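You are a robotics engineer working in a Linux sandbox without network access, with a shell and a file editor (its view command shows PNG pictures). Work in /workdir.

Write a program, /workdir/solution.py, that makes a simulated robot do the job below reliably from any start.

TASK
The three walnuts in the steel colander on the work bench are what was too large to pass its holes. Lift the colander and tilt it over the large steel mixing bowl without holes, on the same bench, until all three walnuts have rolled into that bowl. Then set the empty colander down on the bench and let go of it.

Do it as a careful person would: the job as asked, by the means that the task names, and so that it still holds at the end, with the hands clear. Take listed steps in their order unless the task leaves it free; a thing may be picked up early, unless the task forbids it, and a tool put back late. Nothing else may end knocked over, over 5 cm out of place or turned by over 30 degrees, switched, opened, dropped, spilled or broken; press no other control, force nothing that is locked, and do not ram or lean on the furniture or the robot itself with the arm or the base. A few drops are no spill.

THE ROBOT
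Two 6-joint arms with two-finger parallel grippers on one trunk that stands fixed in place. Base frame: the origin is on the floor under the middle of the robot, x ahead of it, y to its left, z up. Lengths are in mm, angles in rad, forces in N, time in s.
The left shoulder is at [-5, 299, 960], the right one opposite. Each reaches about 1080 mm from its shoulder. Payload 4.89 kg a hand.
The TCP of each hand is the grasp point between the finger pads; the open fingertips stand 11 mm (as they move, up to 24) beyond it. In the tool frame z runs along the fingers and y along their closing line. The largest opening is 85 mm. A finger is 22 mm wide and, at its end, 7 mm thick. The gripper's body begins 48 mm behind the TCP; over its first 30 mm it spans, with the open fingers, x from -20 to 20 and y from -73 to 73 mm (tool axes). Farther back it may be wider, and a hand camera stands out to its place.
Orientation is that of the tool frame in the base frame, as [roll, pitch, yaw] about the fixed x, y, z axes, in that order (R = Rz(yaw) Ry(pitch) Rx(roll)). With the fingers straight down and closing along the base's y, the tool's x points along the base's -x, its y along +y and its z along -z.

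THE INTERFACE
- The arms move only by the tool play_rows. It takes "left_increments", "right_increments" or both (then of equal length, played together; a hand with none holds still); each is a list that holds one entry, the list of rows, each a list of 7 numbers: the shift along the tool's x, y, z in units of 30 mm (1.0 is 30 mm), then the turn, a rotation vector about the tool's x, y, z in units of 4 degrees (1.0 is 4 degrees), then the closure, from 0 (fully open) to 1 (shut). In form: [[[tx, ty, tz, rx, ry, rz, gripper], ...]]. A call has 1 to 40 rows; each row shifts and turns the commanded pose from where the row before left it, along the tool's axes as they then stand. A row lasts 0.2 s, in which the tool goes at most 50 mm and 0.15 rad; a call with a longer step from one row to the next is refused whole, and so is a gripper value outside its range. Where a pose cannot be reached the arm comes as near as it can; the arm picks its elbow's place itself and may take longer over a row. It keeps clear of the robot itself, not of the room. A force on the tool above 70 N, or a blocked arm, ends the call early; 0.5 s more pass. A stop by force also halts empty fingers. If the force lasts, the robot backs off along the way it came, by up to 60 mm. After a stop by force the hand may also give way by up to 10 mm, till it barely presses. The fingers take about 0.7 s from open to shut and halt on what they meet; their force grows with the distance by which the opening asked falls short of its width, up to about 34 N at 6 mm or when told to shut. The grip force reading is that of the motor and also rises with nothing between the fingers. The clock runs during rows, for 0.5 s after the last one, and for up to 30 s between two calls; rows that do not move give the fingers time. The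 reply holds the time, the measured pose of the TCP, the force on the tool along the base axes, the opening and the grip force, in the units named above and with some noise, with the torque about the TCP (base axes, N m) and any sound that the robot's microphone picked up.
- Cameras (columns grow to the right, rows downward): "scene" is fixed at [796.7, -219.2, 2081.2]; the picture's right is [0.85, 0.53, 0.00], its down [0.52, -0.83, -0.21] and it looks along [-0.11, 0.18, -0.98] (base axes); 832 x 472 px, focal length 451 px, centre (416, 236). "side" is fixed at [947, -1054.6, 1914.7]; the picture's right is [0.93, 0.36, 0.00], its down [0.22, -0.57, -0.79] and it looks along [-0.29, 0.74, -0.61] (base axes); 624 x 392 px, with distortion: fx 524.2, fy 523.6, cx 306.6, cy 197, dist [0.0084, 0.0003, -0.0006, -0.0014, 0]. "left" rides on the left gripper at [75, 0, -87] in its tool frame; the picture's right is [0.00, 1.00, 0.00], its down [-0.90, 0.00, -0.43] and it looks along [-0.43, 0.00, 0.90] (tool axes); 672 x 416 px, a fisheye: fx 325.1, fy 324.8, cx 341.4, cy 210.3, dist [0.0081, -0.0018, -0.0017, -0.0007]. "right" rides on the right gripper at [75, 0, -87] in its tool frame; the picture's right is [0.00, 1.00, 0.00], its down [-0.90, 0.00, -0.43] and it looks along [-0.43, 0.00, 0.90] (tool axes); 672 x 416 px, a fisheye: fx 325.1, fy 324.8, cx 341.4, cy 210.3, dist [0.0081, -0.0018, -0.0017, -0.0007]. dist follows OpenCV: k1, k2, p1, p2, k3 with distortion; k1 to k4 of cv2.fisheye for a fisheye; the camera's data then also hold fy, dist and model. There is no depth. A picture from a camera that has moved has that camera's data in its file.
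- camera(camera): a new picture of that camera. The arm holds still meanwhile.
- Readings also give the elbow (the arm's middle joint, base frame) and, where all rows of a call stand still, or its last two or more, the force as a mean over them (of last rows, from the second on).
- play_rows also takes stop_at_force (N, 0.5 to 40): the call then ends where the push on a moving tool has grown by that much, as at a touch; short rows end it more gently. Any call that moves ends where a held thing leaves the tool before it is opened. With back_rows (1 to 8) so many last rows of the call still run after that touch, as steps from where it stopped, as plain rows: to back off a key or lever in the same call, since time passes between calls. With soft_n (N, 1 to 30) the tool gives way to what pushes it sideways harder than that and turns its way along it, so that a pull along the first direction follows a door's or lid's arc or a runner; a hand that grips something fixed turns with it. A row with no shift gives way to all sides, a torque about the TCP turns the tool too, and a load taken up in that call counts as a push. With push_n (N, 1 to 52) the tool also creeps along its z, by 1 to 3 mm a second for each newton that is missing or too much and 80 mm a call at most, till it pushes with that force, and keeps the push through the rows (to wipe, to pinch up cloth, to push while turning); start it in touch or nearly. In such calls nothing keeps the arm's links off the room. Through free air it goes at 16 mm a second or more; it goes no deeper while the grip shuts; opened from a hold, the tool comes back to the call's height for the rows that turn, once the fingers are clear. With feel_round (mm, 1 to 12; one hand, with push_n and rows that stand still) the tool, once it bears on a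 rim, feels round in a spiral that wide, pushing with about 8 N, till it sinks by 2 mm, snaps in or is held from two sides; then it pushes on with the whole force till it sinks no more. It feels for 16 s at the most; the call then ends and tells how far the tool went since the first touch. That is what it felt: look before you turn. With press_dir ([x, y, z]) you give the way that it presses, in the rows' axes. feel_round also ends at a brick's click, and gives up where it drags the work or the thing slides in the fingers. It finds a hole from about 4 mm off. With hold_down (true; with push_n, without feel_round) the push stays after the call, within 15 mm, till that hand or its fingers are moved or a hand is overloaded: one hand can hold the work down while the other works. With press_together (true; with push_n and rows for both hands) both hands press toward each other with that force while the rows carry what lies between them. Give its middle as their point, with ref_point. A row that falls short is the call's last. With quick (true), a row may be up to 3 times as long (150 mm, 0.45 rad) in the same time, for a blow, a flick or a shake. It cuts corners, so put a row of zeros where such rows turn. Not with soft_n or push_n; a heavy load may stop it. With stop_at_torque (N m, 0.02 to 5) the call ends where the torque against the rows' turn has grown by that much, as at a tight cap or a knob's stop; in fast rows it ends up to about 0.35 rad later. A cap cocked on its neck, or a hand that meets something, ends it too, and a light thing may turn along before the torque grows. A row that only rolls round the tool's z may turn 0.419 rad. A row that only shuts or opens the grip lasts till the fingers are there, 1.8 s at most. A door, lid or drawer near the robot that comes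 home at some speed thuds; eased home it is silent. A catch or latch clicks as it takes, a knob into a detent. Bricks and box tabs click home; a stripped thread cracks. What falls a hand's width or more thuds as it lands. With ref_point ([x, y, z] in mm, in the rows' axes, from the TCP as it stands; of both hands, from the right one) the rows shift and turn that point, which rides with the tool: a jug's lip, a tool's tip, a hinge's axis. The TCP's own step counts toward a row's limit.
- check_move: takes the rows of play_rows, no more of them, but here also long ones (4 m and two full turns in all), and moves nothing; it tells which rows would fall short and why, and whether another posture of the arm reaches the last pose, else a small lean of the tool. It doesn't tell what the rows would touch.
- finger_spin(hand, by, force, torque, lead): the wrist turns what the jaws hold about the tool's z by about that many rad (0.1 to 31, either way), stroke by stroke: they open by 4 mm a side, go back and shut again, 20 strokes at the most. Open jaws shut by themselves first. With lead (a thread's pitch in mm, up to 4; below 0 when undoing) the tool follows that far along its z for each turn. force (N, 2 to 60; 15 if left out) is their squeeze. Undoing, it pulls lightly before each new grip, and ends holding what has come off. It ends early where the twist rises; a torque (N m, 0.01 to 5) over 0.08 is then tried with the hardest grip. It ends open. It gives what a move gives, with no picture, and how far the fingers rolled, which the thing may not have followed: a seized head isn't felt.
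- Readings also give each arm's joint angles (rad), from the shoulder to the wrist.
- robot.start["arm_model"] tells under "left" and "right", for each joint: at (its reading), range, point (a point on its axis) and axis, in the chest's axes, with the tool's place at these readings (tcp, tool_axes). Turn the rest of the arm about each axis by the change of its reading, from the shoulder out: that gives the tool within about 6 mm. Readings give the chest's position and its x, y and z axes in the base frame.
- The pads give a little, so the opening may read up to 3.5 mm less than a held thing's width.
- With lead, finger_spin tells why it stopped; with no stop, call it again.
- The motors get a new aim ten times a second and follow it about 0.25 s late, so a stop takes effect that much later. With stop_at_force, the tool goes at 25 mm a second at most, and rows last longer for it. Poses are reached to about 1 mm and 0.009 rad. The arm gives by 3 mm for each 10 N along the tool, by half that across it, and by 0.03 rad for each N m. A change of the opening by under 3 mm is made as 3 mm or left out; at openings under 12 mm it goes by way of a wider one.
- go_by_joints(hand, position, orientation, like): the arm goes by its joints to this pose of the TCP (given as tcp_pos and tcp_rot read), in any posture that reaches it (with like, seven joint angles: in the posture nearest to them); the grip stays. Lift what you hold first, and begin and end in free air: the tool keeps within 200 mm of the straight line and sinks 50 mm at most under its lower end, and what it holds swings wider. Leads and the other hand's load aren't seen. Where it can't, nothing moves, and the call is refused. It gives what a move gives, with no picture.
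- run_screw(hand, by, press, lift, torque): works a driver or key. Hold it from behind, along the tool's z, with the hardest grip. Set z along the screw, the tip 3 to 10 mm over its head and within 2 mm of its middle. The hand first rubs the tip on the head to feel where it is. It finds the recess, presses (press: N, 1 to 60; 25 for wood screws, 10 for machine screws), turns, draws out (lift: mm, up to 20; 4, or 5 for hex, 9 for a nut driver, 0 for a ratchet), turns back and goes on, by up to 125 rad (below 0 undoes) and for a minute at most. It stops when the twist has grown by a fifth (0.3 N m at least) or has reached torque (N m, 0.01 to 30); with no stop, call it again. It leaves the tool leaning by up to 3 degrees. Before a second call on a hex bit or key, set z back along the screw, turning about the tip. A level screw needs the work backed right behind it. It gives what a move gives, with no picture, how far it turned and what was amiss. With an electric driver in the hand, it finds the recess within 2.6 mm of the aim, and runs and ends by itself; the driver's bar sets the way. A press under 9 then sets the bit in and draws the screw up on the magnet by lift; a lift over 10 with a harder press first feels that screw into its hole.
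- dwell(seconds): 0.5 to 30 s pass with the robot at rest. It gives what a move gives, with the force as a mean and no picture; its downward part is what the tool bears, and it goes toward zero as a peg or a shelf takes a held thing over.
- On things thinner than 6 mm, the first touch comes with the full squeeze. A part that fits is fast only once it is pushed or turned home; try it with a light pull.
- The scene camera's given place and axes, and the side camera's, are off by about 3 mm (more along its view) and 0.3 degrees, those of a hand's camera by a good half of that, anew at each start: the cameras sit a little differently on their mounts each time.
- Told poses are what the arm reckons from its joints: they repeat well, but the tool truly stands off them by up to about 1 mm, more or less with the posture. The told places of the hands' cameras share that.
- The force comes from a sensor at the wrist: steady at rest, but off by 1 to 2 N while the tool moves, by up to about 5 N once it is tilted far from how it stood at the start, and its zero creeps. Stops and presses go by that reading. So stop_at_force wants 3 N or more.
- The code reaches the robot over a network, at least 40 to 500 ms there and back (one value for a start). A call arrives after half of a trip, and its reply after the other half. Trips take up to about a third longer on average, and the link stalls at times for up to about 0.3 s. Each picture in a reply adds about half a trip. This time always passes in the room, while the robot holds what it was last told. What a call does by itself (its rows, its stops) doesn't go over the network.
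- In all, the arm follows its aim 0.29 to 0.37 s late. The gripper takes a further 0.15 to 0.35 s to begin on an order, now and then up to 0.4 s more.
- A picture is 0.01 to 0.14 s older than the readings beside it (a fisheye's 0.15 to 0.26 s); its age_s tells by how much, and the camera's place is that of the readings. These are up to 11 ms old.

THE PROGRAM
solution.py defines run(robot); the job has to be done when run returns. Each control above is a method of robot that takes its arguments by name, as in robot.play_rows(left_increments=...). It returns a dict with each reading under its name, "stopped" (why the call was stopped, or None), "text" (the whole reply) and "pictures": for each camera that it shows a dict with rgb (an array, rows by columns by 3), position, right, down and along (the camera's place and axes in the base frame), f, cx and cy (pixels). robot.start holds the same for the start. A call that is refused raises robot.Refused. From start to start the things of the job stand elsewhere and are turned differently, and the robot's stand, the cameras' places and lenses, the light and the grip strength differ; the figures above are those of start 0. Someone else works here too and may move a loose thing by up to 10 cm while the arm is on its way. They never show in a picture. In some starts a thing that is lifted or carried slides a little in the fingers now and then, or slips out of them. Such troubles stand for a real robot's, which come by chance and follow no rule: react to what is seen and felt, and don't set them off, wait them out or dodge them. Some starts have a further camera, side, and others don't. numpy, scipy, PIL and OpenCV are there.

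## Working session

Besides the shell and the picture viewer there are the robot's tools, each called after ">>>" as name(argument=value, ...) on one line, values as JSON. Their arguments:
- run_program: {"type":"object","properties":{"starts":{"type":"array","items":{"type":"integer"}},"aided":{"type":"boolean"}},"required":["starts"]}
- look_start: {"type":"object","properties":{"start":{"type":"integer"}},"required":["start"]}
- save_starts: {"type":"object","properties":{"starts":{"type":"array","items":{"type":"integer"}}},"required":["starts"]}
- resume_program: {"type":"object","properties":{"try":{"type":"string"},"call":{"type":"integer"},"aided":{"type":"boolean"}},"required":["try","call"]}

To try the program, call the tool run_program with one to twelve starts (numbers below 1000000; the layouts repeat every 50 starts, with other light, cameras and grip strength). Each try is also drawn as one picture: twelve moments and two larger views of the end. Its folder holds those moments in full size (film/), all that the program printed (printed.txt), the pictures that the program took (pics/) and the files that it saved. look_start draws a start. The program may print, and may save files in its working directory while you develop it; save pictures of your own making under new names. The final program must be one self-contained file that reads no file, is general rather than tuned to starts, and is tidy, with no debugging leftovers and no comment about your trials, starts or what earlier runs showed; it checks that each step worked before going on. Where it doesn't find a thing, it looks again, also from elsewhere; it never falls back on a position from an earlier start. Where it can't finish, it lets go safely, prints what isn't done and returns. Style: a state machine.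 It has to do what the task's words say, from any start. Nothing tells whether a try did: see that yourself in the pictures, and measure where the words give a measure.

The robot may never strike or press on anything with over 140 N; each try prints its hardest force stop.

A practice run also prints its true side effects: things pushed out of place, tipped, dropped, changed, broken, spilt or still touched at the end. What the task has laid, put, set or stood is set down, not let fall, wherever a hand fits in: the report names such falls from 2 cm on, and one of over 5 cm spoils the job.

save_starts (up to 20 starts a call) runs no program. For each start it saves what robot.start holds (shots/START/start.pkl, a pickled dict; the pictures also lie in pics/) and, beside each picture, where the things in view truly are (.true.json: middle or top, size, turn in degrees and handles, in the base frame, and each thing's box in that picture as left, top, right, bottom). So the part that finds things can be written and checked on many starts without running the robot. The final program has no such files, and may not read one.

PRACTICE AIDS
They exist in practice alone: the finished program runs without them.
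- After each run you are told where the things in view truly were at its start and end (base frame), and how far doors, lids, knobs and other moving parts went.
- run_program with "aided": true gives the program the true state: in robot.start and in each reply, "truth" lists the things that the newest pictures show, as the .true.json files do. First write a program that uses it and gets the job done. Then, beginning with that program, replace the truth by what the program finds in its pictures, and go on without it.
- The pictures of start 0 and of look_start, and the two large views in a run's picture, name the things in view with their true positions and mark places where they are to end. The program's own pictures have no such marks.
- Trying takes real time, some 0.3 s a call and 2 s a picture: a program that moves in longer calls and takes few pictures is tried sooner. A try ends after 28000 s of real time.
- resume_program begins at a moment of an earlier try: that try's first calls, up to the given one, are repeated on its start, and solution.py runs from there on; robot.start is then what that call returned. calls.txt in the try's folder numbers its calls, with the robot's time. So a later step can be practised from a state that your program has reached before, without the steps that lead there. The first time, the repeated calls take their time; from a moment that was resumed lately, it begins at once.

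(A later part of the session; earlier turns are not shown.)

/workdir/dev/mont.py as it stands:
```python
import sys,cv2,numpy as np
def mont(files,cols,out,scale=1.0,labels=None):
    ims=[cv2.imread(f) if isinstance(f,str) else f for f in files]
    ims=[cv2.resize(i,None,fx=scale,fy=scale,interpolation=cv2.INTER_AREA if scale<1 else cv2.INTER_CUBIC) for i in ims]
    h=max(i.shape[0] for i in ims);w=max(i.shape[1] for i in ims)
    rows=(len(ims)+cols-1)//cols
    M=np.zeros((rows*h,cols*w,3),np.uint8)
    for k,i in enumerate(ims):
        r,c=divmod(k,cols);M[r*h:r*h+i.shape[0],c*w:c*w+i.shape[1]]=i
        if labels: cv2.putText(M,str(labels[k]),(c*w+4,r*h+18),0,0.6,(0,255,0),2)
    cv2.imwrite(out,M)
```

View /workdir/dev/m1.png

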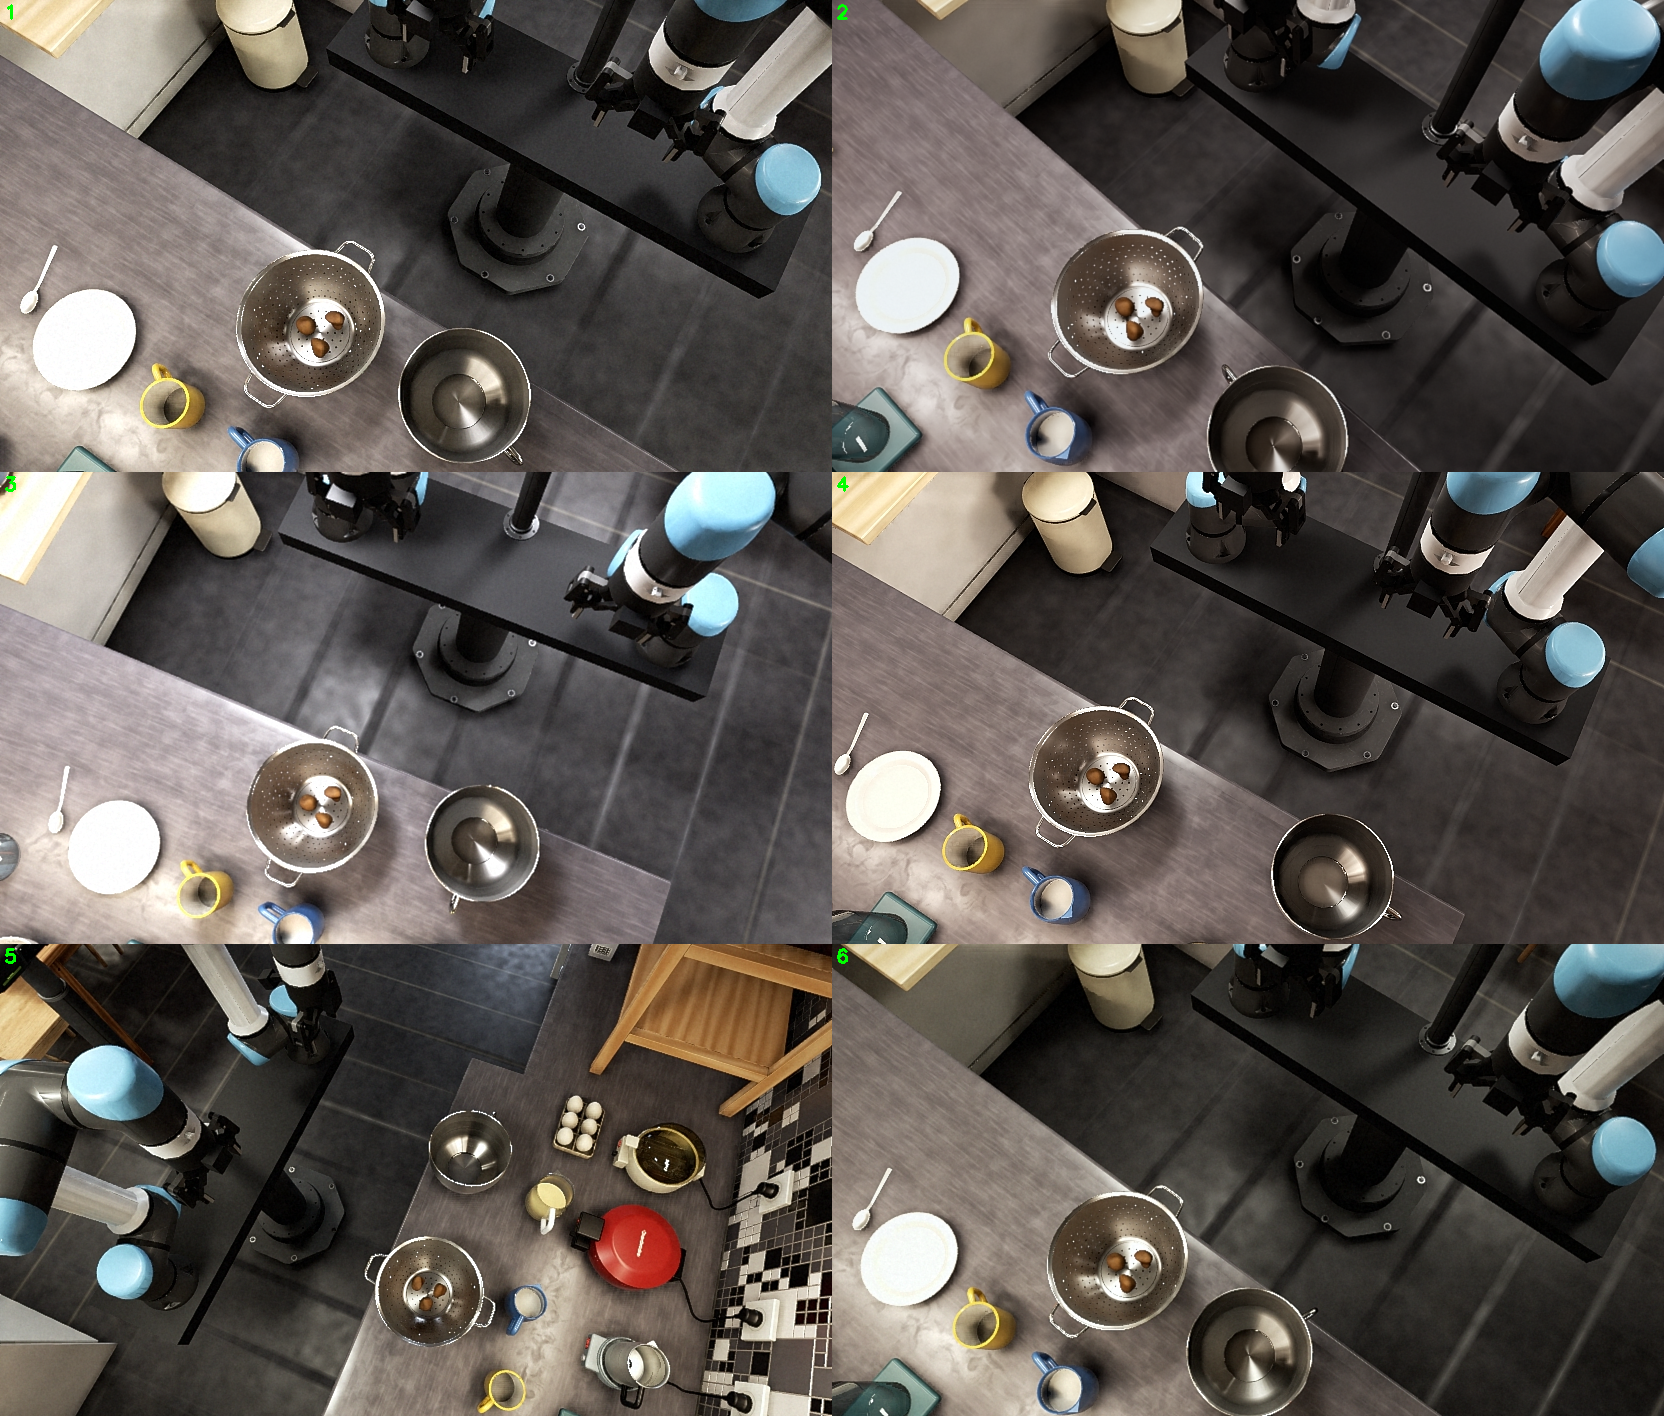

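View /workdir/dev/m2.png

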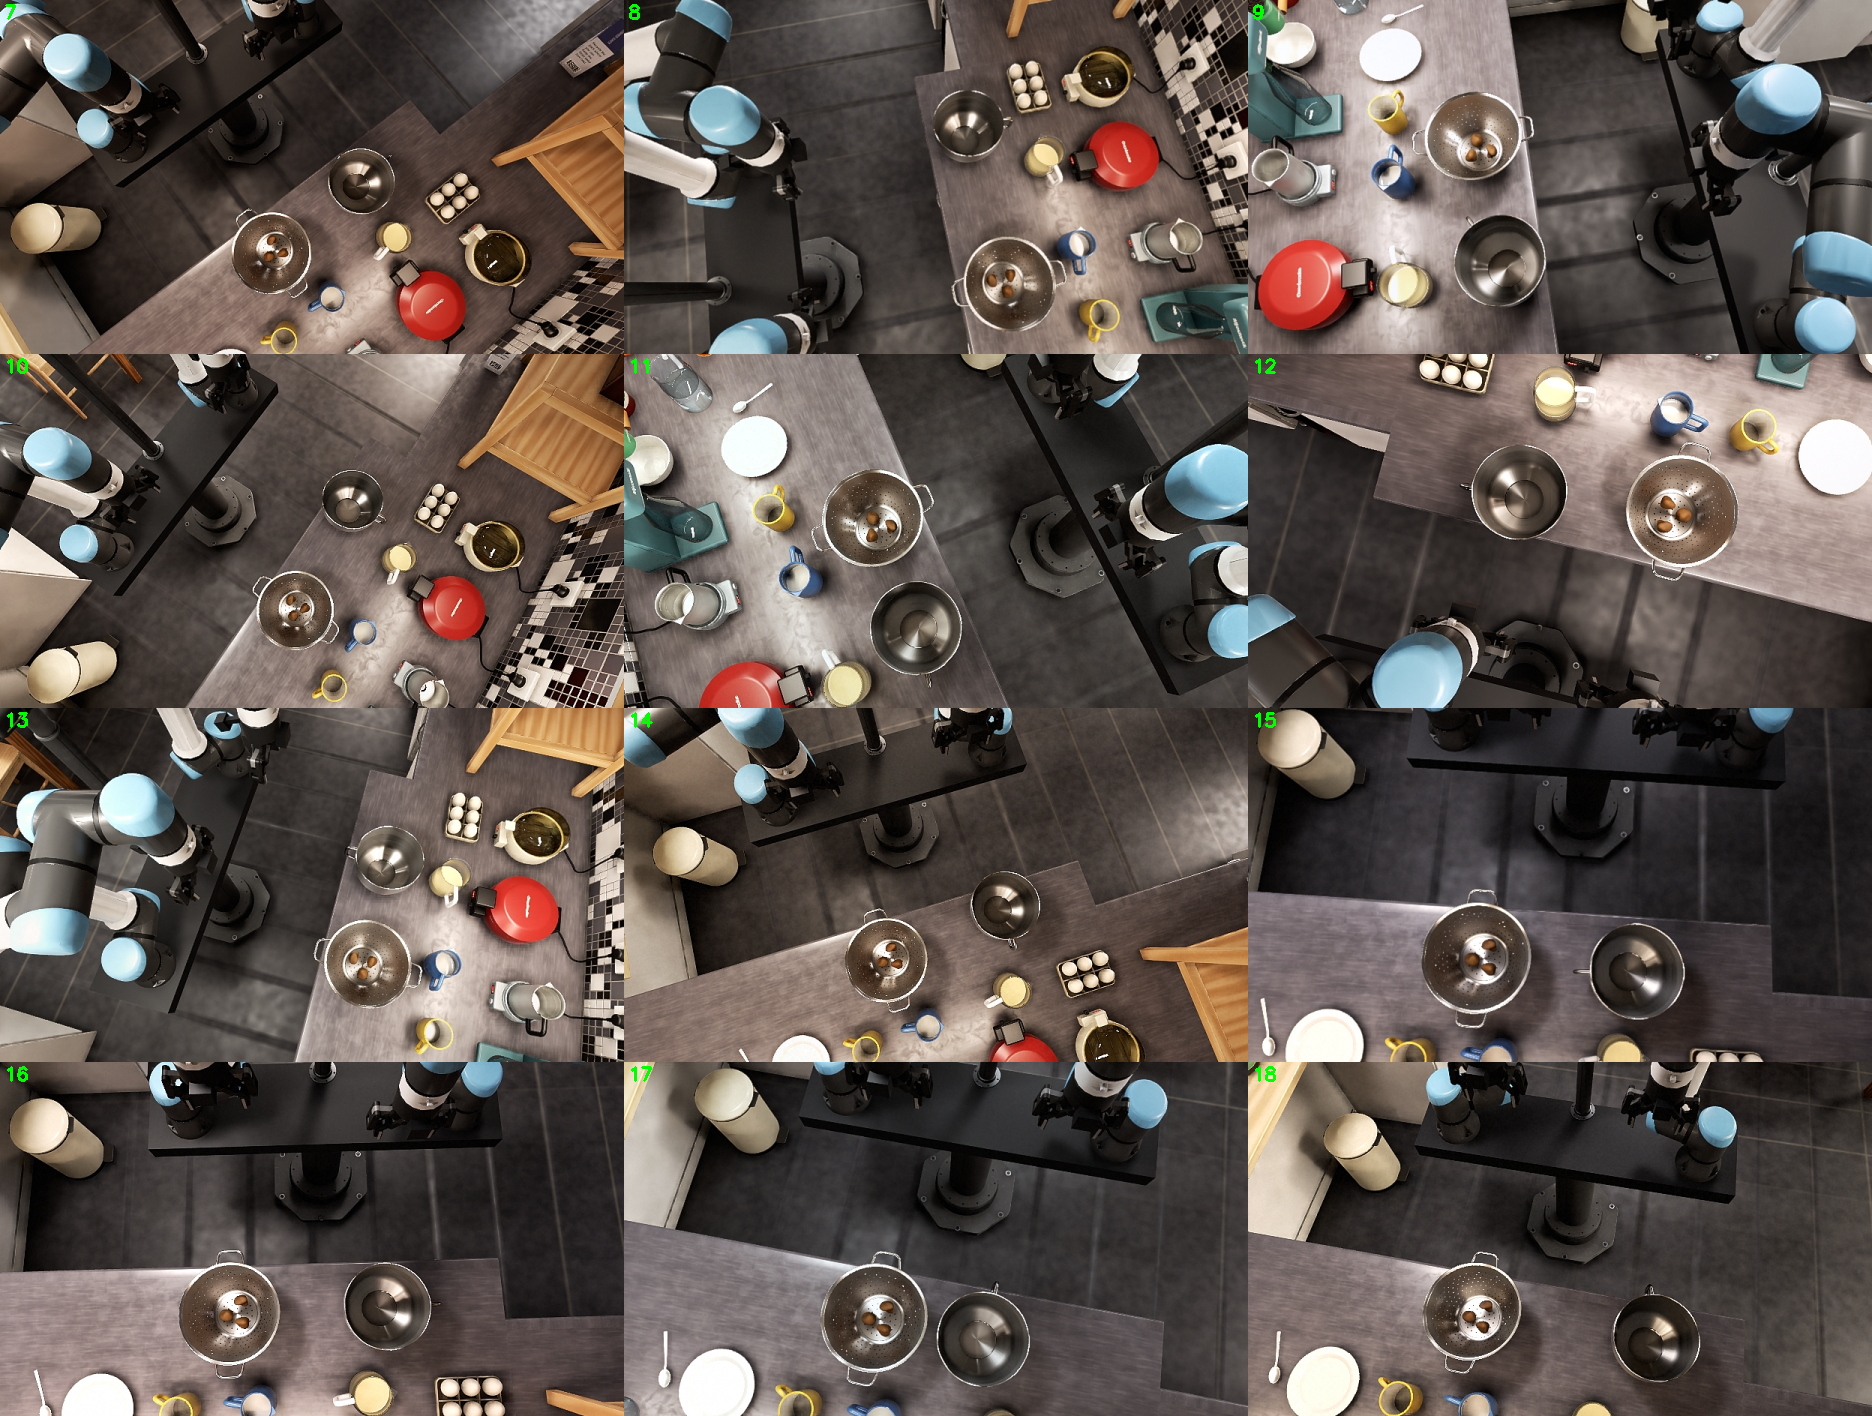

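>>> save_starts(starts=[20,21,22,23,24,25,26,27,28,29,30,31,32,33,34,35,36,37,38,39])

```text
shots/20: start.pkl, pics/000_scene.true.json, pics/000_right.true.json, pics/000_left.true.json, pics/000_side.true.json
shots/21: start.pkl, pics/000_scene.true.json, pics/000_right.true.json, pics/000_left.true.json, pics/000_side.true.json
shots/22: start.pkl, pics/000_scene.true.json, pics/000_right.true.json, pics/000_left.true.json, pics/000_side.true.json
shots/23: start.pkl, pics/000_scene.true.json, pics/000_right.true.json, pics/000_left.true.json, pics/000_side.true.json
shots/24: start.pkl, pics/000_scene.true.json, pics/000_right.true.json, pics/000_left.true.json, pics/000_side.true.json
shots/25: start.pkl, pics/000_scene.true.json, pics/000_right.true.json, pics/000_left.true.json, pics/000_side.true.json
shots/26: start.pkl, pics/000_scene.true.json, pics/000_right.true.json, pics/000_left.true.json, pics/000_side.true.json
shots/27: start.pkl, pics/000_scene.true.json, pics/000_right.true.json, pics/000_left.true.json, pics/000_side.true.json
shots/28: start.pkl, pics/000_scene.true.json, pics/000_right.true.json, pics/000_left.true.json, pics/000_side.true.json
shots/29: start.pkl, pics/000_scene.true.json, pics/000_right.true.json, pics/000_left.true.json, pics/000_side.true.json
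shots/30: start.pkl, pics/000_scene.true.json, pics/000_right.true.json, pics/000_left.true.json, pics/000_side.true.json
shots/31: start.pkl, pics/000_scene.true.json, pics/000_right.true.json, pics/000_left.true.json, pics/000_side.true.json
shots/32: start.pkl, pics/000_scene.true.json, pics/000_right.true.json, pics/000_left.true.json, pics/000_side.true.json
shots/33: start.pkl, pics/000_scene.true.json, pics/000_right.true.json, pics/000_left.true.json, pics/000_side.true.json
shots/34: start.pkl, pics/000_scene.true.json, pics/000_right.true.json, pics/000_left.true.json, pics/000_side.true.json
shots/35: start.pkl, pics/000_scene.true.json, pics/000_right.true.json, pics/000_left.true.json, pics/000_side.true.json
shots/36: start.pkl, pics/000_scene.true.json, pics/000_right.true.json, pics/000_left.true.json, pics/000_side.true.json
shots/37: start.pkl, pics/000_scene.true.json, pics/000_right.true.json, pics/000_left.true.json, pics/000_side.true.json
shots/38: start.pkl, pics/000_scene.true.json, pics/000_right.true.json, pics/000_left.true.json, pics/000_side.true.json
shots/39: start.pkl, pics/000_scene.true.json, pics/000_right.true.json, pics/000_left.true.json, pics/000_side.true.json
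```

```bash
cd /workdir; python3 -c "
import pickle,json
for i in range(40):
    s=pickle.load(open(f'shots/{i}/start.pkl','rb'))
    t=json.load(open(f'shots/{i}/pics/000_scene.true.json'))['things']
    sd=s['pictures'].get('side')
    print(i, [(x['name'][:3],x['centre'],x['yaw'],x['size']) for x in t if x['name']!='walnut'], len(t), None if sd is None else sd['position'])
"
cd dev; python3 -c "
from mont import *
import json
L=[]
for i in [0,1,2,3,4,5,6,7,8,9,11,12]:
    t=json.load(open(f'../shots/{i}/pics/000_side.true.json'))['things']
    b=[x for x in t if x['name']=='colander']
    if not b: continue
    b=b[0]['box']
    im=cv2.imread(f'../shots/{i}/pics/000_side.png')
    cx,cy=(b[0]+b[2])//2,(b[1]+b[3])//2
    im=cv2.copyMakeBorder(im,100,100,100,100,0)
    L.append(im[cy+20:cy+180,cx+5:cx+195])
mont(L,4,'m1.png',2.5)
"
```

```text
0 [('col', [780.0, -250.0, 972.0], 0.0, [300.0, 236.0, 125.0]), ('mix', [753.0, 97.0, 985.0], -80.0, [237.0, 200.0, 150.0])] 5 [  947.  -1054.6  1914.7]
1 [('col', [730.0, -150.0, 972.0], 0.0, [300.0, 236.0, 125.0]), ('mix', [706.0, 135.0, 985.0], 73.0, [237.0, 200.0, 150.0])] 5 [1000.3 -571.9 1719.3]
2 [('col', [680.0, -150.0, 972.0], 0.0, [300.0, 236.0, 125.0]), ('mix', [680.0, 147.0, 985.0], -102.0, [237.0, 200.0, 150.0])] 5 [ 959.6 -468.8 1805.7]
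3 [('col', [730.0, -150.0, 972.0], 0.0, [300.0, 236.0, 125.0]), ('mix', [694.0, 157.0, 985.0], -1.0, [237.0, 200.0, 150.0])] 5 [ 630.  -613.4 1811.8]
4 [('col', [730.0, -250.0, 972.0], 0.0, [300.0, 236.0, 125.0]), ('mix', [685.0, 215.0, 985.0], 89.0, [237.0, 200.0, 150.0])] 5 [ 668.6 -683.4 1831.9]
5 [('col', [730.0, -200.0, 972.0], 0.0, [300.0, 236.0, 125.0]), ('mix', [706.0, 166.0, 985.0], 79.0, [237.0, 200.0, 150.0])] 5 [1089.7  462.5 1791.9]
6 [('col', [780.0, -200.0, 972.0], 0.0, [300.0, 236.0, 125.0]), ('mix', [754.0, 79.0, 985.0], 158.0, [237.0, 200.0, 150.0])] 5 [1004.6 -652.5 1729.2]
7 [('col', [730.0, -200.0, 972.0], 0.0, [300.0, 236.0, 125.0]), ('mix', [727.0, 164.0, 985.0], 93.0, [237.0, 200.0, 150.0])] 5 [ 933.6 -703.4 1664.2]
8 [('col', [780.0, -150.0, 972.0], 0.0, [300.0, 236.0, 125.0]), ('mix', [787.0, 296.0, 985.0], -2.0, [237.0, 200.0, 150.0])] 5 [ 810.7  568.4 1958.2]
9 [('col', [780.0, -150.0, 972.0], 0.0, [300.0, 236.0, 125.0]), ('mix', [756.0, 154.0, 985.0], -59.0, [237.0, 200.0, 150.0])] 5 [1045.8 -591.5 1708.9]
10 [('col', [780.0, -200.0, 972.0], 0.0, [300.0, 236.0, 125.0]), ('mix', [759.0, 196.0, 985.0], 4.0, [237.0, 200.0, 150.0])] 5 [ 590.3 -757.7 1715.2]
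11 [('col', [730.0, -150.0, 972.0], 0.0, [300.0, 236.0, 125.0]), ('mix', [735.0, 145.0, 985.0], 81.0, [237.0, 200.0, 150.0])] 5 [1063.   533.5 1720.1]
12 [('col', [680.0, -250.0, 972.0], 0.0, [300.0, 236.0, 125.0]), ('mix', [631.0, 112.0, 985.0], 96.0, [237.0, 200.0, 150.0])] 5 [ 960.2  506.7 1747.5]
13 [('col', [730.0, -250.0, 972.0], 0.0, [300.0, 236.0, 125.0]), ('mix', [706.0, 63.0, 985.0], 177.0, [237.0, 200.0, 150.0])] 5 [ 924.6 -784.7 1633. ]
14 [('col', [730.0, -150.0, 972.0], 0.0, [300.0, 236.0, 125.0]), ('mix', [701.0, 227.0, 985.0], -4.0, [237.0, 200.0, 150.0])] 5 [ 742.8  601.6 1871.5]
15 [('col', [730.0, -250.0, 972.0], 0.0, [300.0, 236.0, 125.0]), ('mix', [739.0, 79.0, 985.0], -86.0, [237.0, 200.0, 150.0])] 5 [ 800.6  519.7 1811.7]
16 [('col', [680.0, -250.0, 972.0], 0.0, [300.0, 236.0, 125.0]), ('mix', [676.0, 137.0, 985.0], 91.0, [237.0, 200.0, 150.0])] 5 [ 964.6 -923.9 1991. ]
17 [('col', [730.0, -150.0, 972.0], 0.0, [300.0, 236.0, 125.0]), ('mix', [715.0, 97.0, 985.0], 174.0, [237.0, 200.0, 150.0])] 5 [ 622.2 -560.8 1857.3]
18 [('col', [730.0, -150.0, 972.0], 0.0, [300.0, 236.0, 125.0]), ('mix', [702.0, 289.0, 985.0], -170.0, [237.0, 200.0, 150.0])] 5 [ 927.9  671.7 1813.5]
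19 [('col', [730.0, -250.0, 972.0], 0.0, [300.0, 236.0, 125.0]), ('mix', [706.0, 63.0, 985.0], -87.0, [237.0, 200.0, 150.0])] 5 [1152.9 -529.9 1724.9]
20 [('col', [680.0, -150.0, 972.0], 0.0, [300.0, 236.0, 125.0]), ('mix', [658.0, 204.0, 985.0], 16.0, [237.0, 200.0, 150.0])] 5 [ 594.7 -674.7 1702.5]
21 [('col', [730.0, -250.0, 972.0], 0.0, [300.0, 236.0, 125.0]), ('mix', [705.0, 136.0, 985.0], 7.0, [237.0, 200.0, 150.0])] 5 [1006.  -576.2 1814. ]
22 [('col', [780.0, -250.0, 972.0], 0.0, [300.0, 236.0, 125.0]), ('mix', [740.0, 219.0, 985.0], 102.0, [237.0, 200.0, 150.0])] 5 [ 539.1 -724.  1809. ]
23 [('col', [730.0, -150.0, 972.0], 0.0, [300.0, 236.0, 125.0]), ('mix', [722.0, 203.0, 985.0], -94.0, [237.0, 200.0, 150.0])] 5 [ 659.5  899.2 2074.6]
24 [('col', [730.0, -250.0, 972.0], 0.0, [300.0, 236.0, 125.0]), ('mix', [710.0, 97.0, 985.0], 61.0, [237.0, 200.0, 150.0])] 5 [1180.1 -449.2 1768.5]
25 [('col', [780.0, -200.0, 972.0], 0.0, [300.0, 236.0, 125.0]), ('mix', [741.0, 71.0, 985.0], -86.0, [237.0, 200.0, 150.0])] 5 [ 632.9  496.8 1882.9]
26 [('col', [780.0, -250.0, 972.0], 0.0, [300.0, 236.0, 125.0]), ('mix', [789.0, 204.0, 985.0], 95.0, [237.0, 200.0, 150.0])] 5 [1129.5  466.3 1833.9]
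27 [('col', [680.0, -150.0, 972.0], 0.0, [300.0, 236.0, 125.0]), ('mix', [657.0, 217.0, 985.0], 4.0, [237.0, 200.0, 150.0])] 5 [1029.3  477.4 1799.8]
28 [('col', [730.0, -200.0, 972.0], 0.0, [300.0, 236.0, 125.0]), ('mix', [713.0, 147.0, 985.0], 73.0, [237.0, 200.0, 150.0])] 5 [1061.  -922.8 1913.1]
29 [('col', [730.0, -150.0, 972.0], 0.0, [300.0, 236.0, 125.0]), ('mix', [700.0, 246.0, 985.0], 1.0, [237.0, 200.0, 150.0])] 5 [1088.8  324.7 1900. ]
30 [('col', [730.0, -200.0, 972.0], 0.0, [300.0, 236.0, 125.0]), ('mix', [719.0, 184.0, 985.0], -98.0, [237.0, 200.0, 150.0])] 5 [ 600.9 -793.4 1624. ]
31 [('col', [680.0, -250.0, 972.0], 0.0, [300.0, 236.0, 125.0]), ('mix', [678.0, 184.0, 985.0], -176.0, [237.0, 200.0, 150.0])] 5 [ 986.1  515.6 1776. ]
32 [('col', [730.0, -150.0, 972.0], 0.0, [300.0, 236.0, 125.0]), ('mix', [686.0, 309.0, 985.0], 180.0, [237.0, 200.0, 150.0])] 5 [ 900.6 -681.3 1634.1]
33 [('col', [780.0, -200.0, 972.0], 0.0, [300.0, 236.0, 125.0]), ('mix', [756.0, 64.0, 985.0], -17.0, [237.0, 200.0, 150.0])] 5 [1090.9 -285.6 1915.6]
34 [('col', [730.0, -200.0, 972.0], 0.0, [300.0, 236.0, 125.0]), ('mix', [737.0, 214.0, 985.0], 179.0, [237.0, 200.0, 150.0])] 5 [1164.  -421.  1772.9]
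35 [('col', [730.0, -250.0, 972.0], 0.0, [300.0, 236.0, 125.0]), ('mix', [732.0, 61.0, 985.0], -92.0, [237.0, 200.0, 150.0])] 5 [1072.5  458.  1692.4]
36 [('col', [780.0, -200.0, 972.0], 0.0, [300.0, 236.0, 125.0]), ('mix', [793.0, 164.0, 985.0], 86.0, [237.0, 200.0, 150.0])] 5 [ 963.2 -667.6 1730.5]
37 [('col', [780.0, -250.0, 972.0], 0.0, [300.0, 236.0, 125.0]), ('mix', [745.0, 13.0, 985.0], 98.0, [237.0, 200.0, 150.0])] 5 [ 558.7 -882.2 1615.4]
38 [('col', [730.0, -200.0, 972.0], 0.0, [300.0, 236.0, 125.0]), ('mix', [747.0, 125.0, 985.0], -93.0, [237.0, 200.0, 150.0])] 5 [ 814.5 -531.9 1890.8]
39 [('col', [680.0, -200.0, 972.0], 0.0, [300.0, 236.0, 125.0]), ('mix', [665.0, 92.0, 985.0], 169.0, [237.0, 200.0, 150.0])] 5 [ 734.5 -595.2 1833.9]
```

View /workdir/dev/m1.png

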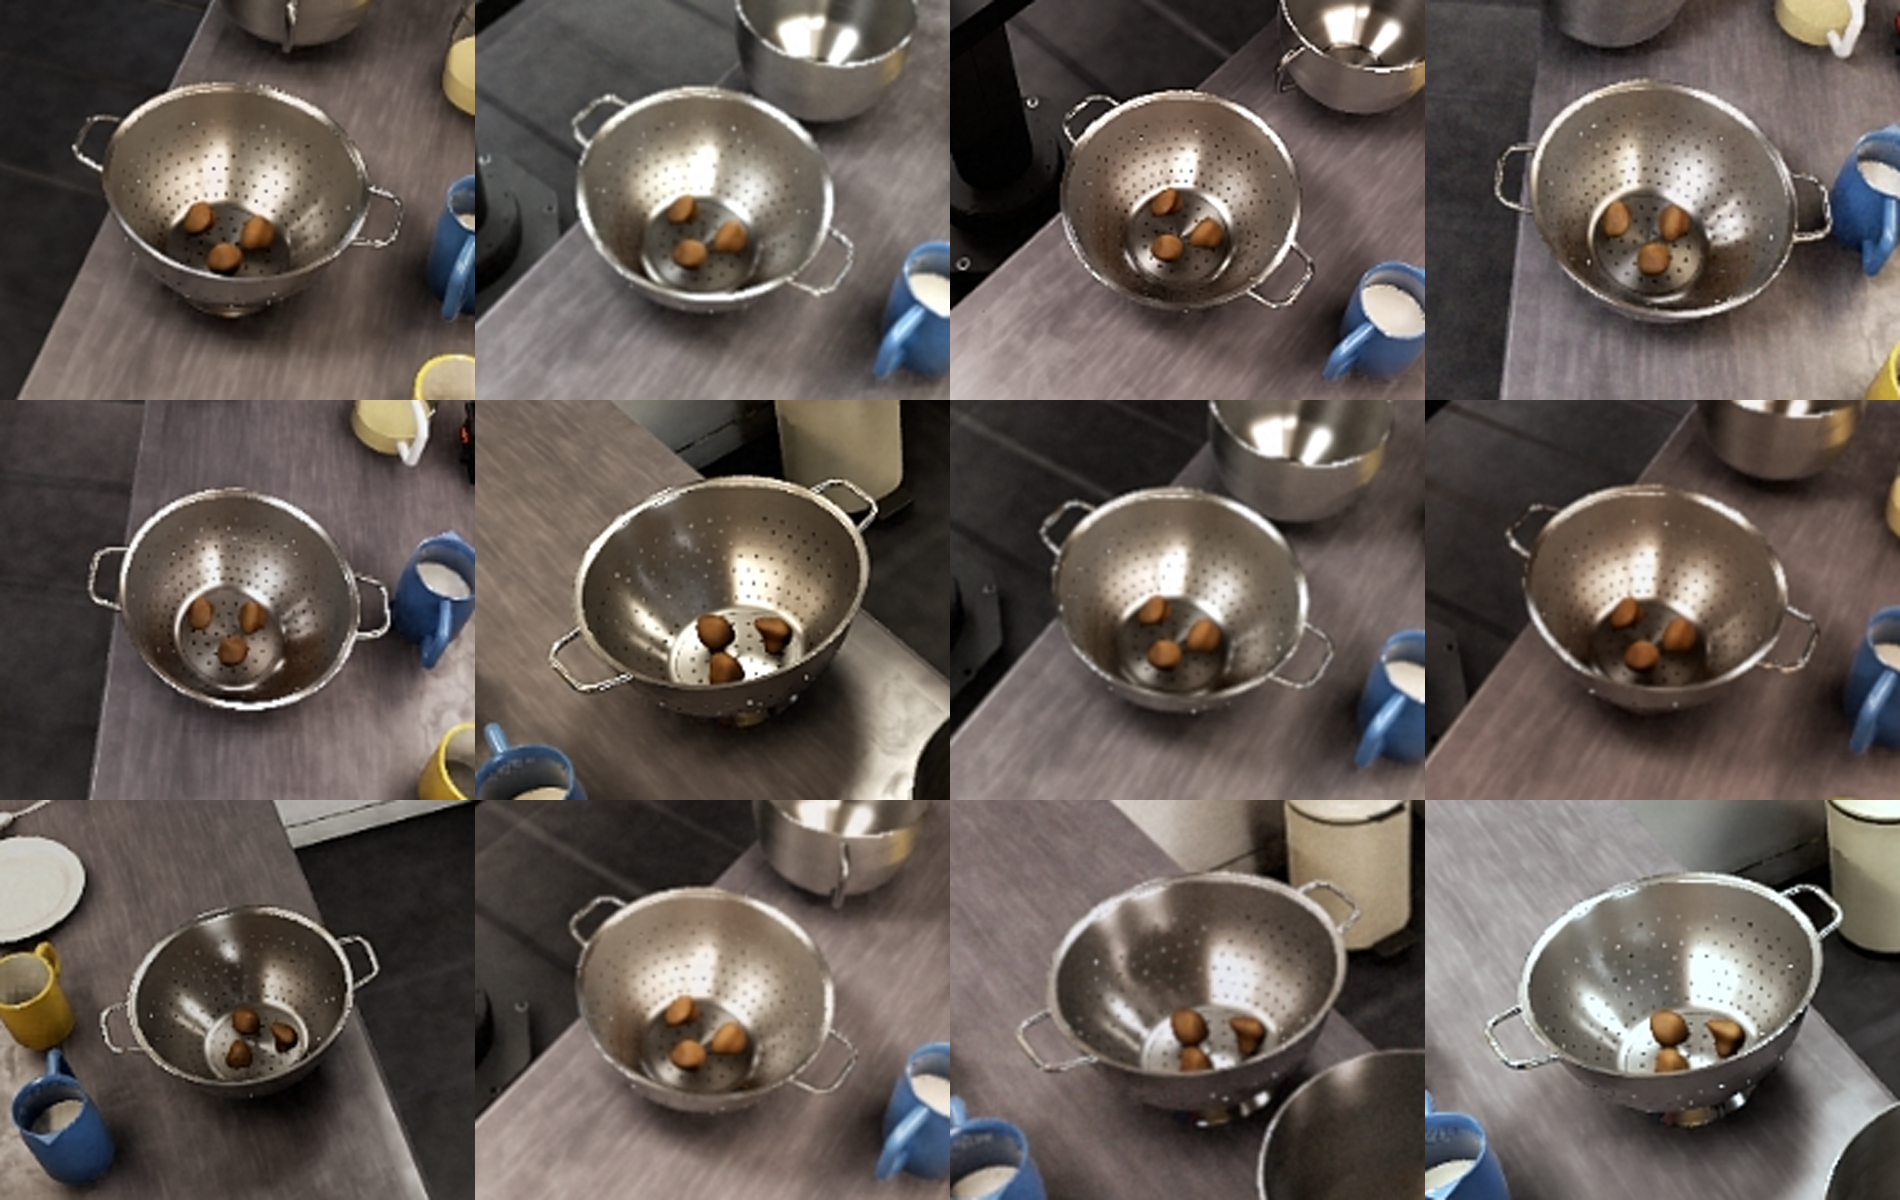

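```bash
cd /workdir/dev; cat > lib.py <<'E'
import numpy as np, cv2
from scipy.spatial.transform import Rotation as Rot

def unit(v):
    v=np.asarray(v,float); return v/np.linalg.norm(v)
def rot(axis,deg): return Rot.from_rotvec(unit(axis)*np.radians(deg)).as_matrix()
def frame(z,x):
    z=unit(z); x=np.asarray(x,float); x=unit(x-z*(x@z)); return np.column_stack([x,np.cross(z,x),z])
class Bot:
    def __init__(s,robot):
        s.r=robot; s.last=robot.start; s.cmd={h:s.pose(h) for h in('left','right')}
        s.grip={h:(0.0 if s.last[h+'_width']>80 else 1.0 if s.last[h+'_grasp_force']>5 else 1-s.last[h+'_width']/85) for h in('left','right')}
    def pose(s,h):
        return np.array(s.last[h+'_tcp_pos'],float),Rot.from_euler('xyz',s.last[h+'_tcp_rot']).as_matrix()
    def rows(s,h,poses,grip):
        p,R=s.cmd[h]; out=[]
        for q,S in poses:
            out.append([*(R.T@(q-p)/30),*(np.degrees(Rot.from_matrix(R.T@S).as_rotvec())/4),grip]); p,R=q,S
        return [[float(x) for x in r] for r in out]
    def line(s,h,q,S=None,mm=35,deg=6):
        p,R=s.cmd[h]; q=np.asarray(q,float); S=R if S is None else S
        w=Rot.from_matrix(R.T@S).as_rotvec()
        n=max(1,int(np.ceil(max(np.linalg.norm(q-p)/mm,np.degrees(np.linalg.norm(w))/deg))))
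        return [(p+(q-p)*k/n,R@Rot.from_rotvec(w*k/n).as_matrix()) for k in range(1,n+1)]
    def play(s,h,poses,grip=None,**kw):
        if grip is not None: s.grip[h]=grip
        for i in range(0,len(poses),40):
            part=poses[i:i+40]
            s.last=s.r.play_rows(**{h+'_increments':[s.rows(h,part,s.grip[h])]},**kw)
            s.cmd[h]=part[-1]
            s.show(h)
            if s.last['stopped']:
                s.cmd[h]=s.pose(h); break
        return s.last
    def move(s,h,q,S=None,mm=35,deg=6,**kw): return s.play(h,s.line(h,q,S,mm,deg),**kw)
    def hold(s,h,grip,n=2): return s.play(h,[s.cmd[h]]*n,grip)
    def show(s,h):
        p,R=s.pose(h); q,S=s.cmd[h]; L=s.last
        print(f"t={L['t']} {h} pos={p} err={np.round(p-q,1)} rerr={np.round(np.degrees(Rot.from_matrix(R@S.T).as_rotvec()),1)} F={L[h+'_force']} T={L[h+'_ft_torque']} w={L[h+'_width']} g={L[h+'_grasp_force']} stop={L['stopped']} pics={list(L.get('pictures',{}))}")
    def truth(s,cam='scene'):
        r=s.r.camera(camera=cam); t=r.get('truth')
        if t is None: return None
        t=t['things'] if isinstance(t,dict) else t
        print('   truth',[(x['name'][:3],x['centre'],x['yaw'],x['tilt']) if x['name']!='walnut' else x['centre'] for x in t])
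        return t
E
cat > kin.py <<'E'
import numpy as np,pickle
from lib import *
S0=pickle.load(open('/workdir/shots/0/start.pkl','rb'))
IDX=[0,1,3,4,5,6]
def rodr(a,t):
    K=np.array([[0,-a[2],a[1]],[a[2],0,-a[0]],[-a[1],a[0],0]]); return np.eye(3)+np.sin(t)*K+(1-np.cos(t))*K@K
class Arm:
    def __init__(s,h):
        m=S0['arm_model'][h]; c=np.array([0,0,960.])
        s.at=np.array(m['at'])[IDX]; s.rng=np.array(m['range'])[IDX]; s.pt=np.array(m['point'])[IDX]+c; s.ax=np.array([unit(m['axis'][i]) for i in IDX])
        s.tcp=np.array(m['tcp'])+c; s.R=np.array(m['tool_axes']).T
    def fk(s,q):
        R=np.eye(3);t=np.zeros(3);P=[];A=[]
        for i in range(6):
            P.append(R@s.pt[i]+t);A.append(R@s.ax[i])
            Ri=rodr(s.ax[i],q[i]-s.at[i]); t=R@(s.pt[i]-Ri@s.pt[i])+t; R=R@Ri
        return R@s.tcp+t,R@s.R,np.array(P),np.array(A)
    def ik(s,p,R,q,it=30):
        q=q.copy()
        for _ in range(it):
            a,B,P,A=s.fk(q)
            e=np.r_[(p-a)/300,Rot.from_matrix(R@B.T).as_rotvec()]
            if np.linalg.norm(e)<1e-4: break
            J=np.vstack([np.cross(A,a-P).T/300,A.T])
            d=np.linalg.solve(J.T@J+1e-4*np.eye(6),J.T@e); d*=min(1,0.3/np.abs(d).max())
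            q=np.clip(q+d,s.rng[:,0],s.rng[:,1])
        return q,np.linalg.norm(e)
    def follow(s,poses,q=None):
        q=s.at.copy() if q is None else q; Q=[];E=[]
        for p,R in poses:
            a,B,_,_=s.fk(q); w=Rot.from_matrix(B.T@R).as_rotvec()
            n=int(max(np.linalg.norm(p-a)/50,np.linalg.norm(w)/0.15))+1
            for k in range(1,n+1):
                q,e=s.ik(a+(p-a)*k/n,B@Rot.from_rotvec(w*k/n).as_matrix(),q);Q.append(q);E.append(e)
        return np.array(Q),np.array(E)
if __name__=='__main__':
    np.set_printoptions(precision=2,suppress=True,linewidth=150)
    for h in('left','right'):
        a=Arm(h); print(np.linalg.norm(np.diff(np.vstack([a.pt,a.tcp]),axis=0),axis=1), a.rng.T)
        for c in ([780,-250],[680,-150],[680,-250]):
            for sx in(1,-1):
                R=frame([1,0,0],[0,sx,0])
                Q,E=a.follow([(np.array([c[0]-200,c[1],1031.]),R),(np.array([c[0]-140,c[1],1031.]),R)])
                print(h,c,sx,Q[-1],E.max().round(3),np.abs(Q[:,4]).min().round(2))
E
python3 kin.py
```

```text
[137.99 444.72 392.04 126.98 141.45 142.1 ] [[-2.97 -1.66  0.03 -1.15 -2.97 -3.05]
 [ 2.97  1.95  2.86  4.76  2.97  3.05]]
left [780, -250] 1 [ 0.92  1.19  0.88  3.64  2.49 -1.57] 0.0 1.69
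left [780, -250] -1 [0.92 1.19 0.88 3.64 2.49 1.57] 0.0 1.53
left [680, -150] 1 [ 0.96  0.92  1.48  3.97  2.53 -1.57] 0.0 1.69
left [680, -150] -1 [0.96 0.92 1.48 3.97 2.53 1.57] 0.0 1.53
left [680, -250] 1 [ 1.04  1.09  1.09  3.75  2.61 -1.57] 0.0 1.69
left [680, -250] -1 [1.04 1.09 1.09 3.75 2.61 1.57] 0.0 1.54
[138.02 444.78 392.02 126.96 141.51 142.  ] [[-2.97 -1.66  0.03 -1.15 -2.97 -3.05]
 [ 2.97  1.95  2.86  4.76  2.97  3.05]]
right [780, -250] 1 [0.1  0.61 2.25 4.43 1.67 1.57] 0.0 1.15
right [780, -250] -1 [ 0.1   0.61  2.25  4.43  1.68 -1.57] 0.0 1.68
right [680, -150] 1 [0.47 0.6  2.3  4.47 2.04 1.57] 0.0 1.31
right [680, -150] -1 [ 0.47  0.6   2.3   4.47  2.04 -1.57] 0.0 1.68
right [680, -250] 1 [0.14 0.55 2.49 4.62 1.71 1.57] 0.0 1.11
right [680, -250] -1 [ 0.14  0.55  2.49  4.62  1.72 -1.57] 0.0 1.68
```

```bash
cd /workdir/dev; cat > e1.py <<'E'
def run(robot):
    b=Bot(robot); h='right'
    print(robot.start.get('truth'))
    t=b.truth(); c=np.array([x for x in t if x['name']=='colander'][0]['centre'])
    # view from above
    R=frame([0,0,-1],[-1,0,0])
    r=b.move(h,[c[0]-110,c[1],1120],R); print(r['text'])
    robot.camera(camera=h)
    R=frame([1,0,0],[0,-1,0])
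    b.move(h,[c[0]-260,c[1],1100],R)
    b.move(h,[c[0]-260,c[1],1031],R)
    robot.camera(camera=h)
    b.move(h,[c[0]-185,c[1],1031],R)
    robot.camera(camera=h)
    b.move(h,[c[0]-185,c[1]-60,1031],R)
    b.move(h,[c[0]-130,c[1]-90,1031],R)
    robot.camera(camera=h)
    b.move(h,[c[0]-185,c[1]-25,1031],R)
E
cat lib.py e1.py > ../solution.py
```

```text
(no output)
```

>>> run_program(starts=[0], aided=true)

```text
start 0: the program ran to its end; ended at 15 s after 12 calls; force stops 0; side effects: none; picture: runs/003_start0/film.png
truly, at the start (base frame, mm): colander middle [780.0, -250.0, 972.0], turned 0.0 degrees; mixer bowl middle [753.0, 97.0, 985.0], turned -80.0 degrees; walnut middle [804.0, -236.0, 945.0], turned -90.0 degrees; walnut middle [748.0, -237.0, 944.0], turned -88.0 degrees; walnut middle [784.0, -275.0, 945.0], turned -87.0 degrees
truly, at the end (base frame, mm): colander middle [780.0, -250.0, 972.0], turned 0.0 degrees; mixer bowl middle [753.0, 97.0, 985.0], turned -80.0 degrees; walnut middle [804.0, -236.0, 945.0], turned -90.0 degrees; walnut middle [748.0, -237.0, 944.0], turned -88.0 degrees; walnut middle [784.0, -275.0, 945.0], turned -87.0 degrees; milk jug middle [996.0, -212.0, 965.0], turned -100.0 degrees; coffee mug middle [1001.0, -396.0, 955.0], turned -120.0 degrees
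truly, parts that move: top coffee drawer slides from 0 (shut) to 430 (open) mm: 0 at the start, 0 to 0 on the way, 0 at the end
: 0, 'foot_top_z': [910.0, 1060.0], 'handles': [[772.0, -13.0, 1010.0]]}, {'name': 'walnut', 'centre': [804.0, -236.0, 945.0], 'size': [38.0, 32.0, 30.0], 'yaw': -90.0, 'tilt': 22, 'foot_top_z': [923.0, 967.0]}, {'name': 'walnut', 'centre': [748.0, -237.0, 944.0], 'size': [38.0, 32.0, 30.0], 'yaw': -88.0, 'tilt': 23, 'foot_top_z': [921.0, 968.0]}, {'name': 'walnut', 'centre': [784.0, -275.0, 945.0], 'size': [38.0, 32.0, 30.0], 'yaw': -87.0, 'tilt': 23, 'foot_top_z': [922.0, 969.0]}]
   truth [('col', [780.0, -250.0, 972.0], 0.0, 0), ('mix', [753.0, 97.0, 985.0], -80.0, 0), [804.0, -236.0, 945.0], [748.0, -237.0, 944.0], [784.0, -275.0, 945.0]]
t=3.4 right pos=[ 670.1 -250.1 1120.5] err=[ 0.1 -0.1  0.5] rerr=[-0.  -0.   0.1] F=[-0.8, -0.1, 0.7] T=[-0.02, -0.13, -0.01] w=85.2 g=0.1 stop=None pics=[]
t: 3.4
left_tcp_pos: [374.9, 97.6, 1321.5]
left_tcp_rot: [-3.141, 0.002, 3.14]
left_force: [-0.1, 0.4, 0.6]
left_ft_torque: [-0.04, -0.02, 0.01]
left_width: 85.2
left_grasp_force: 0.1
left_joint angles: [0.496, -0.044, 0.0, 1.141, 1.098, 1.571, 0.494]
left_elbow: [39.9, 422.9, 1385.1]
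right_tcp_pos: [670.1, -250.1, 1120.5]
right_tcp_rot: [-3.141, 0.0, -3.14]
right_force: [-0.8, -0.1, 0.7]
right_ft_torque: [-0.02, -0.13, -0.01]
right_width: 85.2
right_grasp_force: 0.1
right_joint angles: [0.058, 0.304, 0.0, 1.274, 1.578, 1.571, 0.056]
right_elbow: [186.9, -406.0, 1365.0]
right joints allow a turn about the tool's z of: [2.967, -2.967]
chest position: [-0.1, 0.2, 960.1]
chest axes: [[1.0, 0.0001, 0.0001], [-0.0001, 1.0, -0.0001], [-0.0001, 0.0001, 1.0]]
t=8.4 right pos=[ 520.1 -249.5 1100.4] err=[0.1 0.5 0.4] rerr=[-0.1  0.2 -0.1] F=[2.6, -5.1, -0.2] T=[0.0, -0.04, 0.74] w=85.2 g=0.0 stop=None pics=[]
t=9.6 right pos=[ 520.  -250.3 1031.7] err=[ 0.  -0.3  0.7] rerr=[ 0.   0.2 -0. ] F=[2.8, -5.2, 0.0] T=[-0.03, -0.01, 0.77] w=85.2 g=0.1 stop=None pics=[]
t=11.2 right pos=[ 595.5 -250.3 1031.5] err=[ 0.5 -0.3  0.5] rerr=[ 0.   0.2 -0.1] F=[2.7, -5.4, -0.5] T=[-0.02, -0.07, 0.79] w=85.2 g=0.1 stop=None pics=[]
t=12.6 right pos=[ 595.1 -309.8 1031. ] err=[0.1 0.2 0. ] rerr=[-0.1  0.2 -0. ] F=[2.9, -5.5, -0.4] T=[0.0, -0.06, 0.79] w=85.2 g=0.1 stop=None pics=[]
t=13.7 right pos=[ 650.  -340.2 1031.4] err=[ 0.  -0.2  0.4] rerr=[-0.1  0.3 -0. ] F=[2.7, -4.6, -0.1] T=[-0.03, -0.03, 0.69] w=85.2 g=0.0 stop=None pics=[]
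t=15.3 right pos=[ 595.  -275.5 1030.9] err=[ 0.  -0.5 -0.1] rerr=[ 0.   0.2 -0.1] F=[3.5, -4.8, -0.4] T=[-0.02, -0.07, 0.72] w=85.2 g=0.0 stop=None pics=[]
```

```bash
cd /workdir/dev; ls ../runs/003_start0 ../runs/003_start0/*/; cat ../runs/003_start0/calls.txt; python3 -c "
from mont import *
import glob
mont(sorted(glob.glob('../runs/003_start0/pics/*right.png'))[-4:],2,'m1.png',1.4)"
```

```text
../runs/003_start0:
calls.txt
film
film.png
pics
printed.txt
solution.py

../runs/003_start0/film/:
00_0s.png
01_0s.png
02_0s.png
03_0s.png
04_0s.png
05_8s.png
06_8s.png
07_14s.png
08_14s.png
09_14s.png
10_15s.png
11_15s.png

../runs/003_start0/pics/:
000_left.json
000_left.png
000_right.json
000_right.png
000_scene.json
000_scene.png
000_side.json
000_side.png
001_scene.json
001_scene.png
003_right.json
003_right.png
007_right.json
007_right.png
009_right.json
009_right.png
013_right.json
013_right.png
1 0.1 s camera
2 3.4 s play_rows
3 3.5 s camera
4 8.4 s play_rows
5 9.6 s play_rows
6 9.7 s camera
7 11.2 s play_rows
8 11.3 s camera
9 12.6 s play_rows
10 13.7 s play_rows
11 13.9 s camera
12 15.3 s play_rows
```

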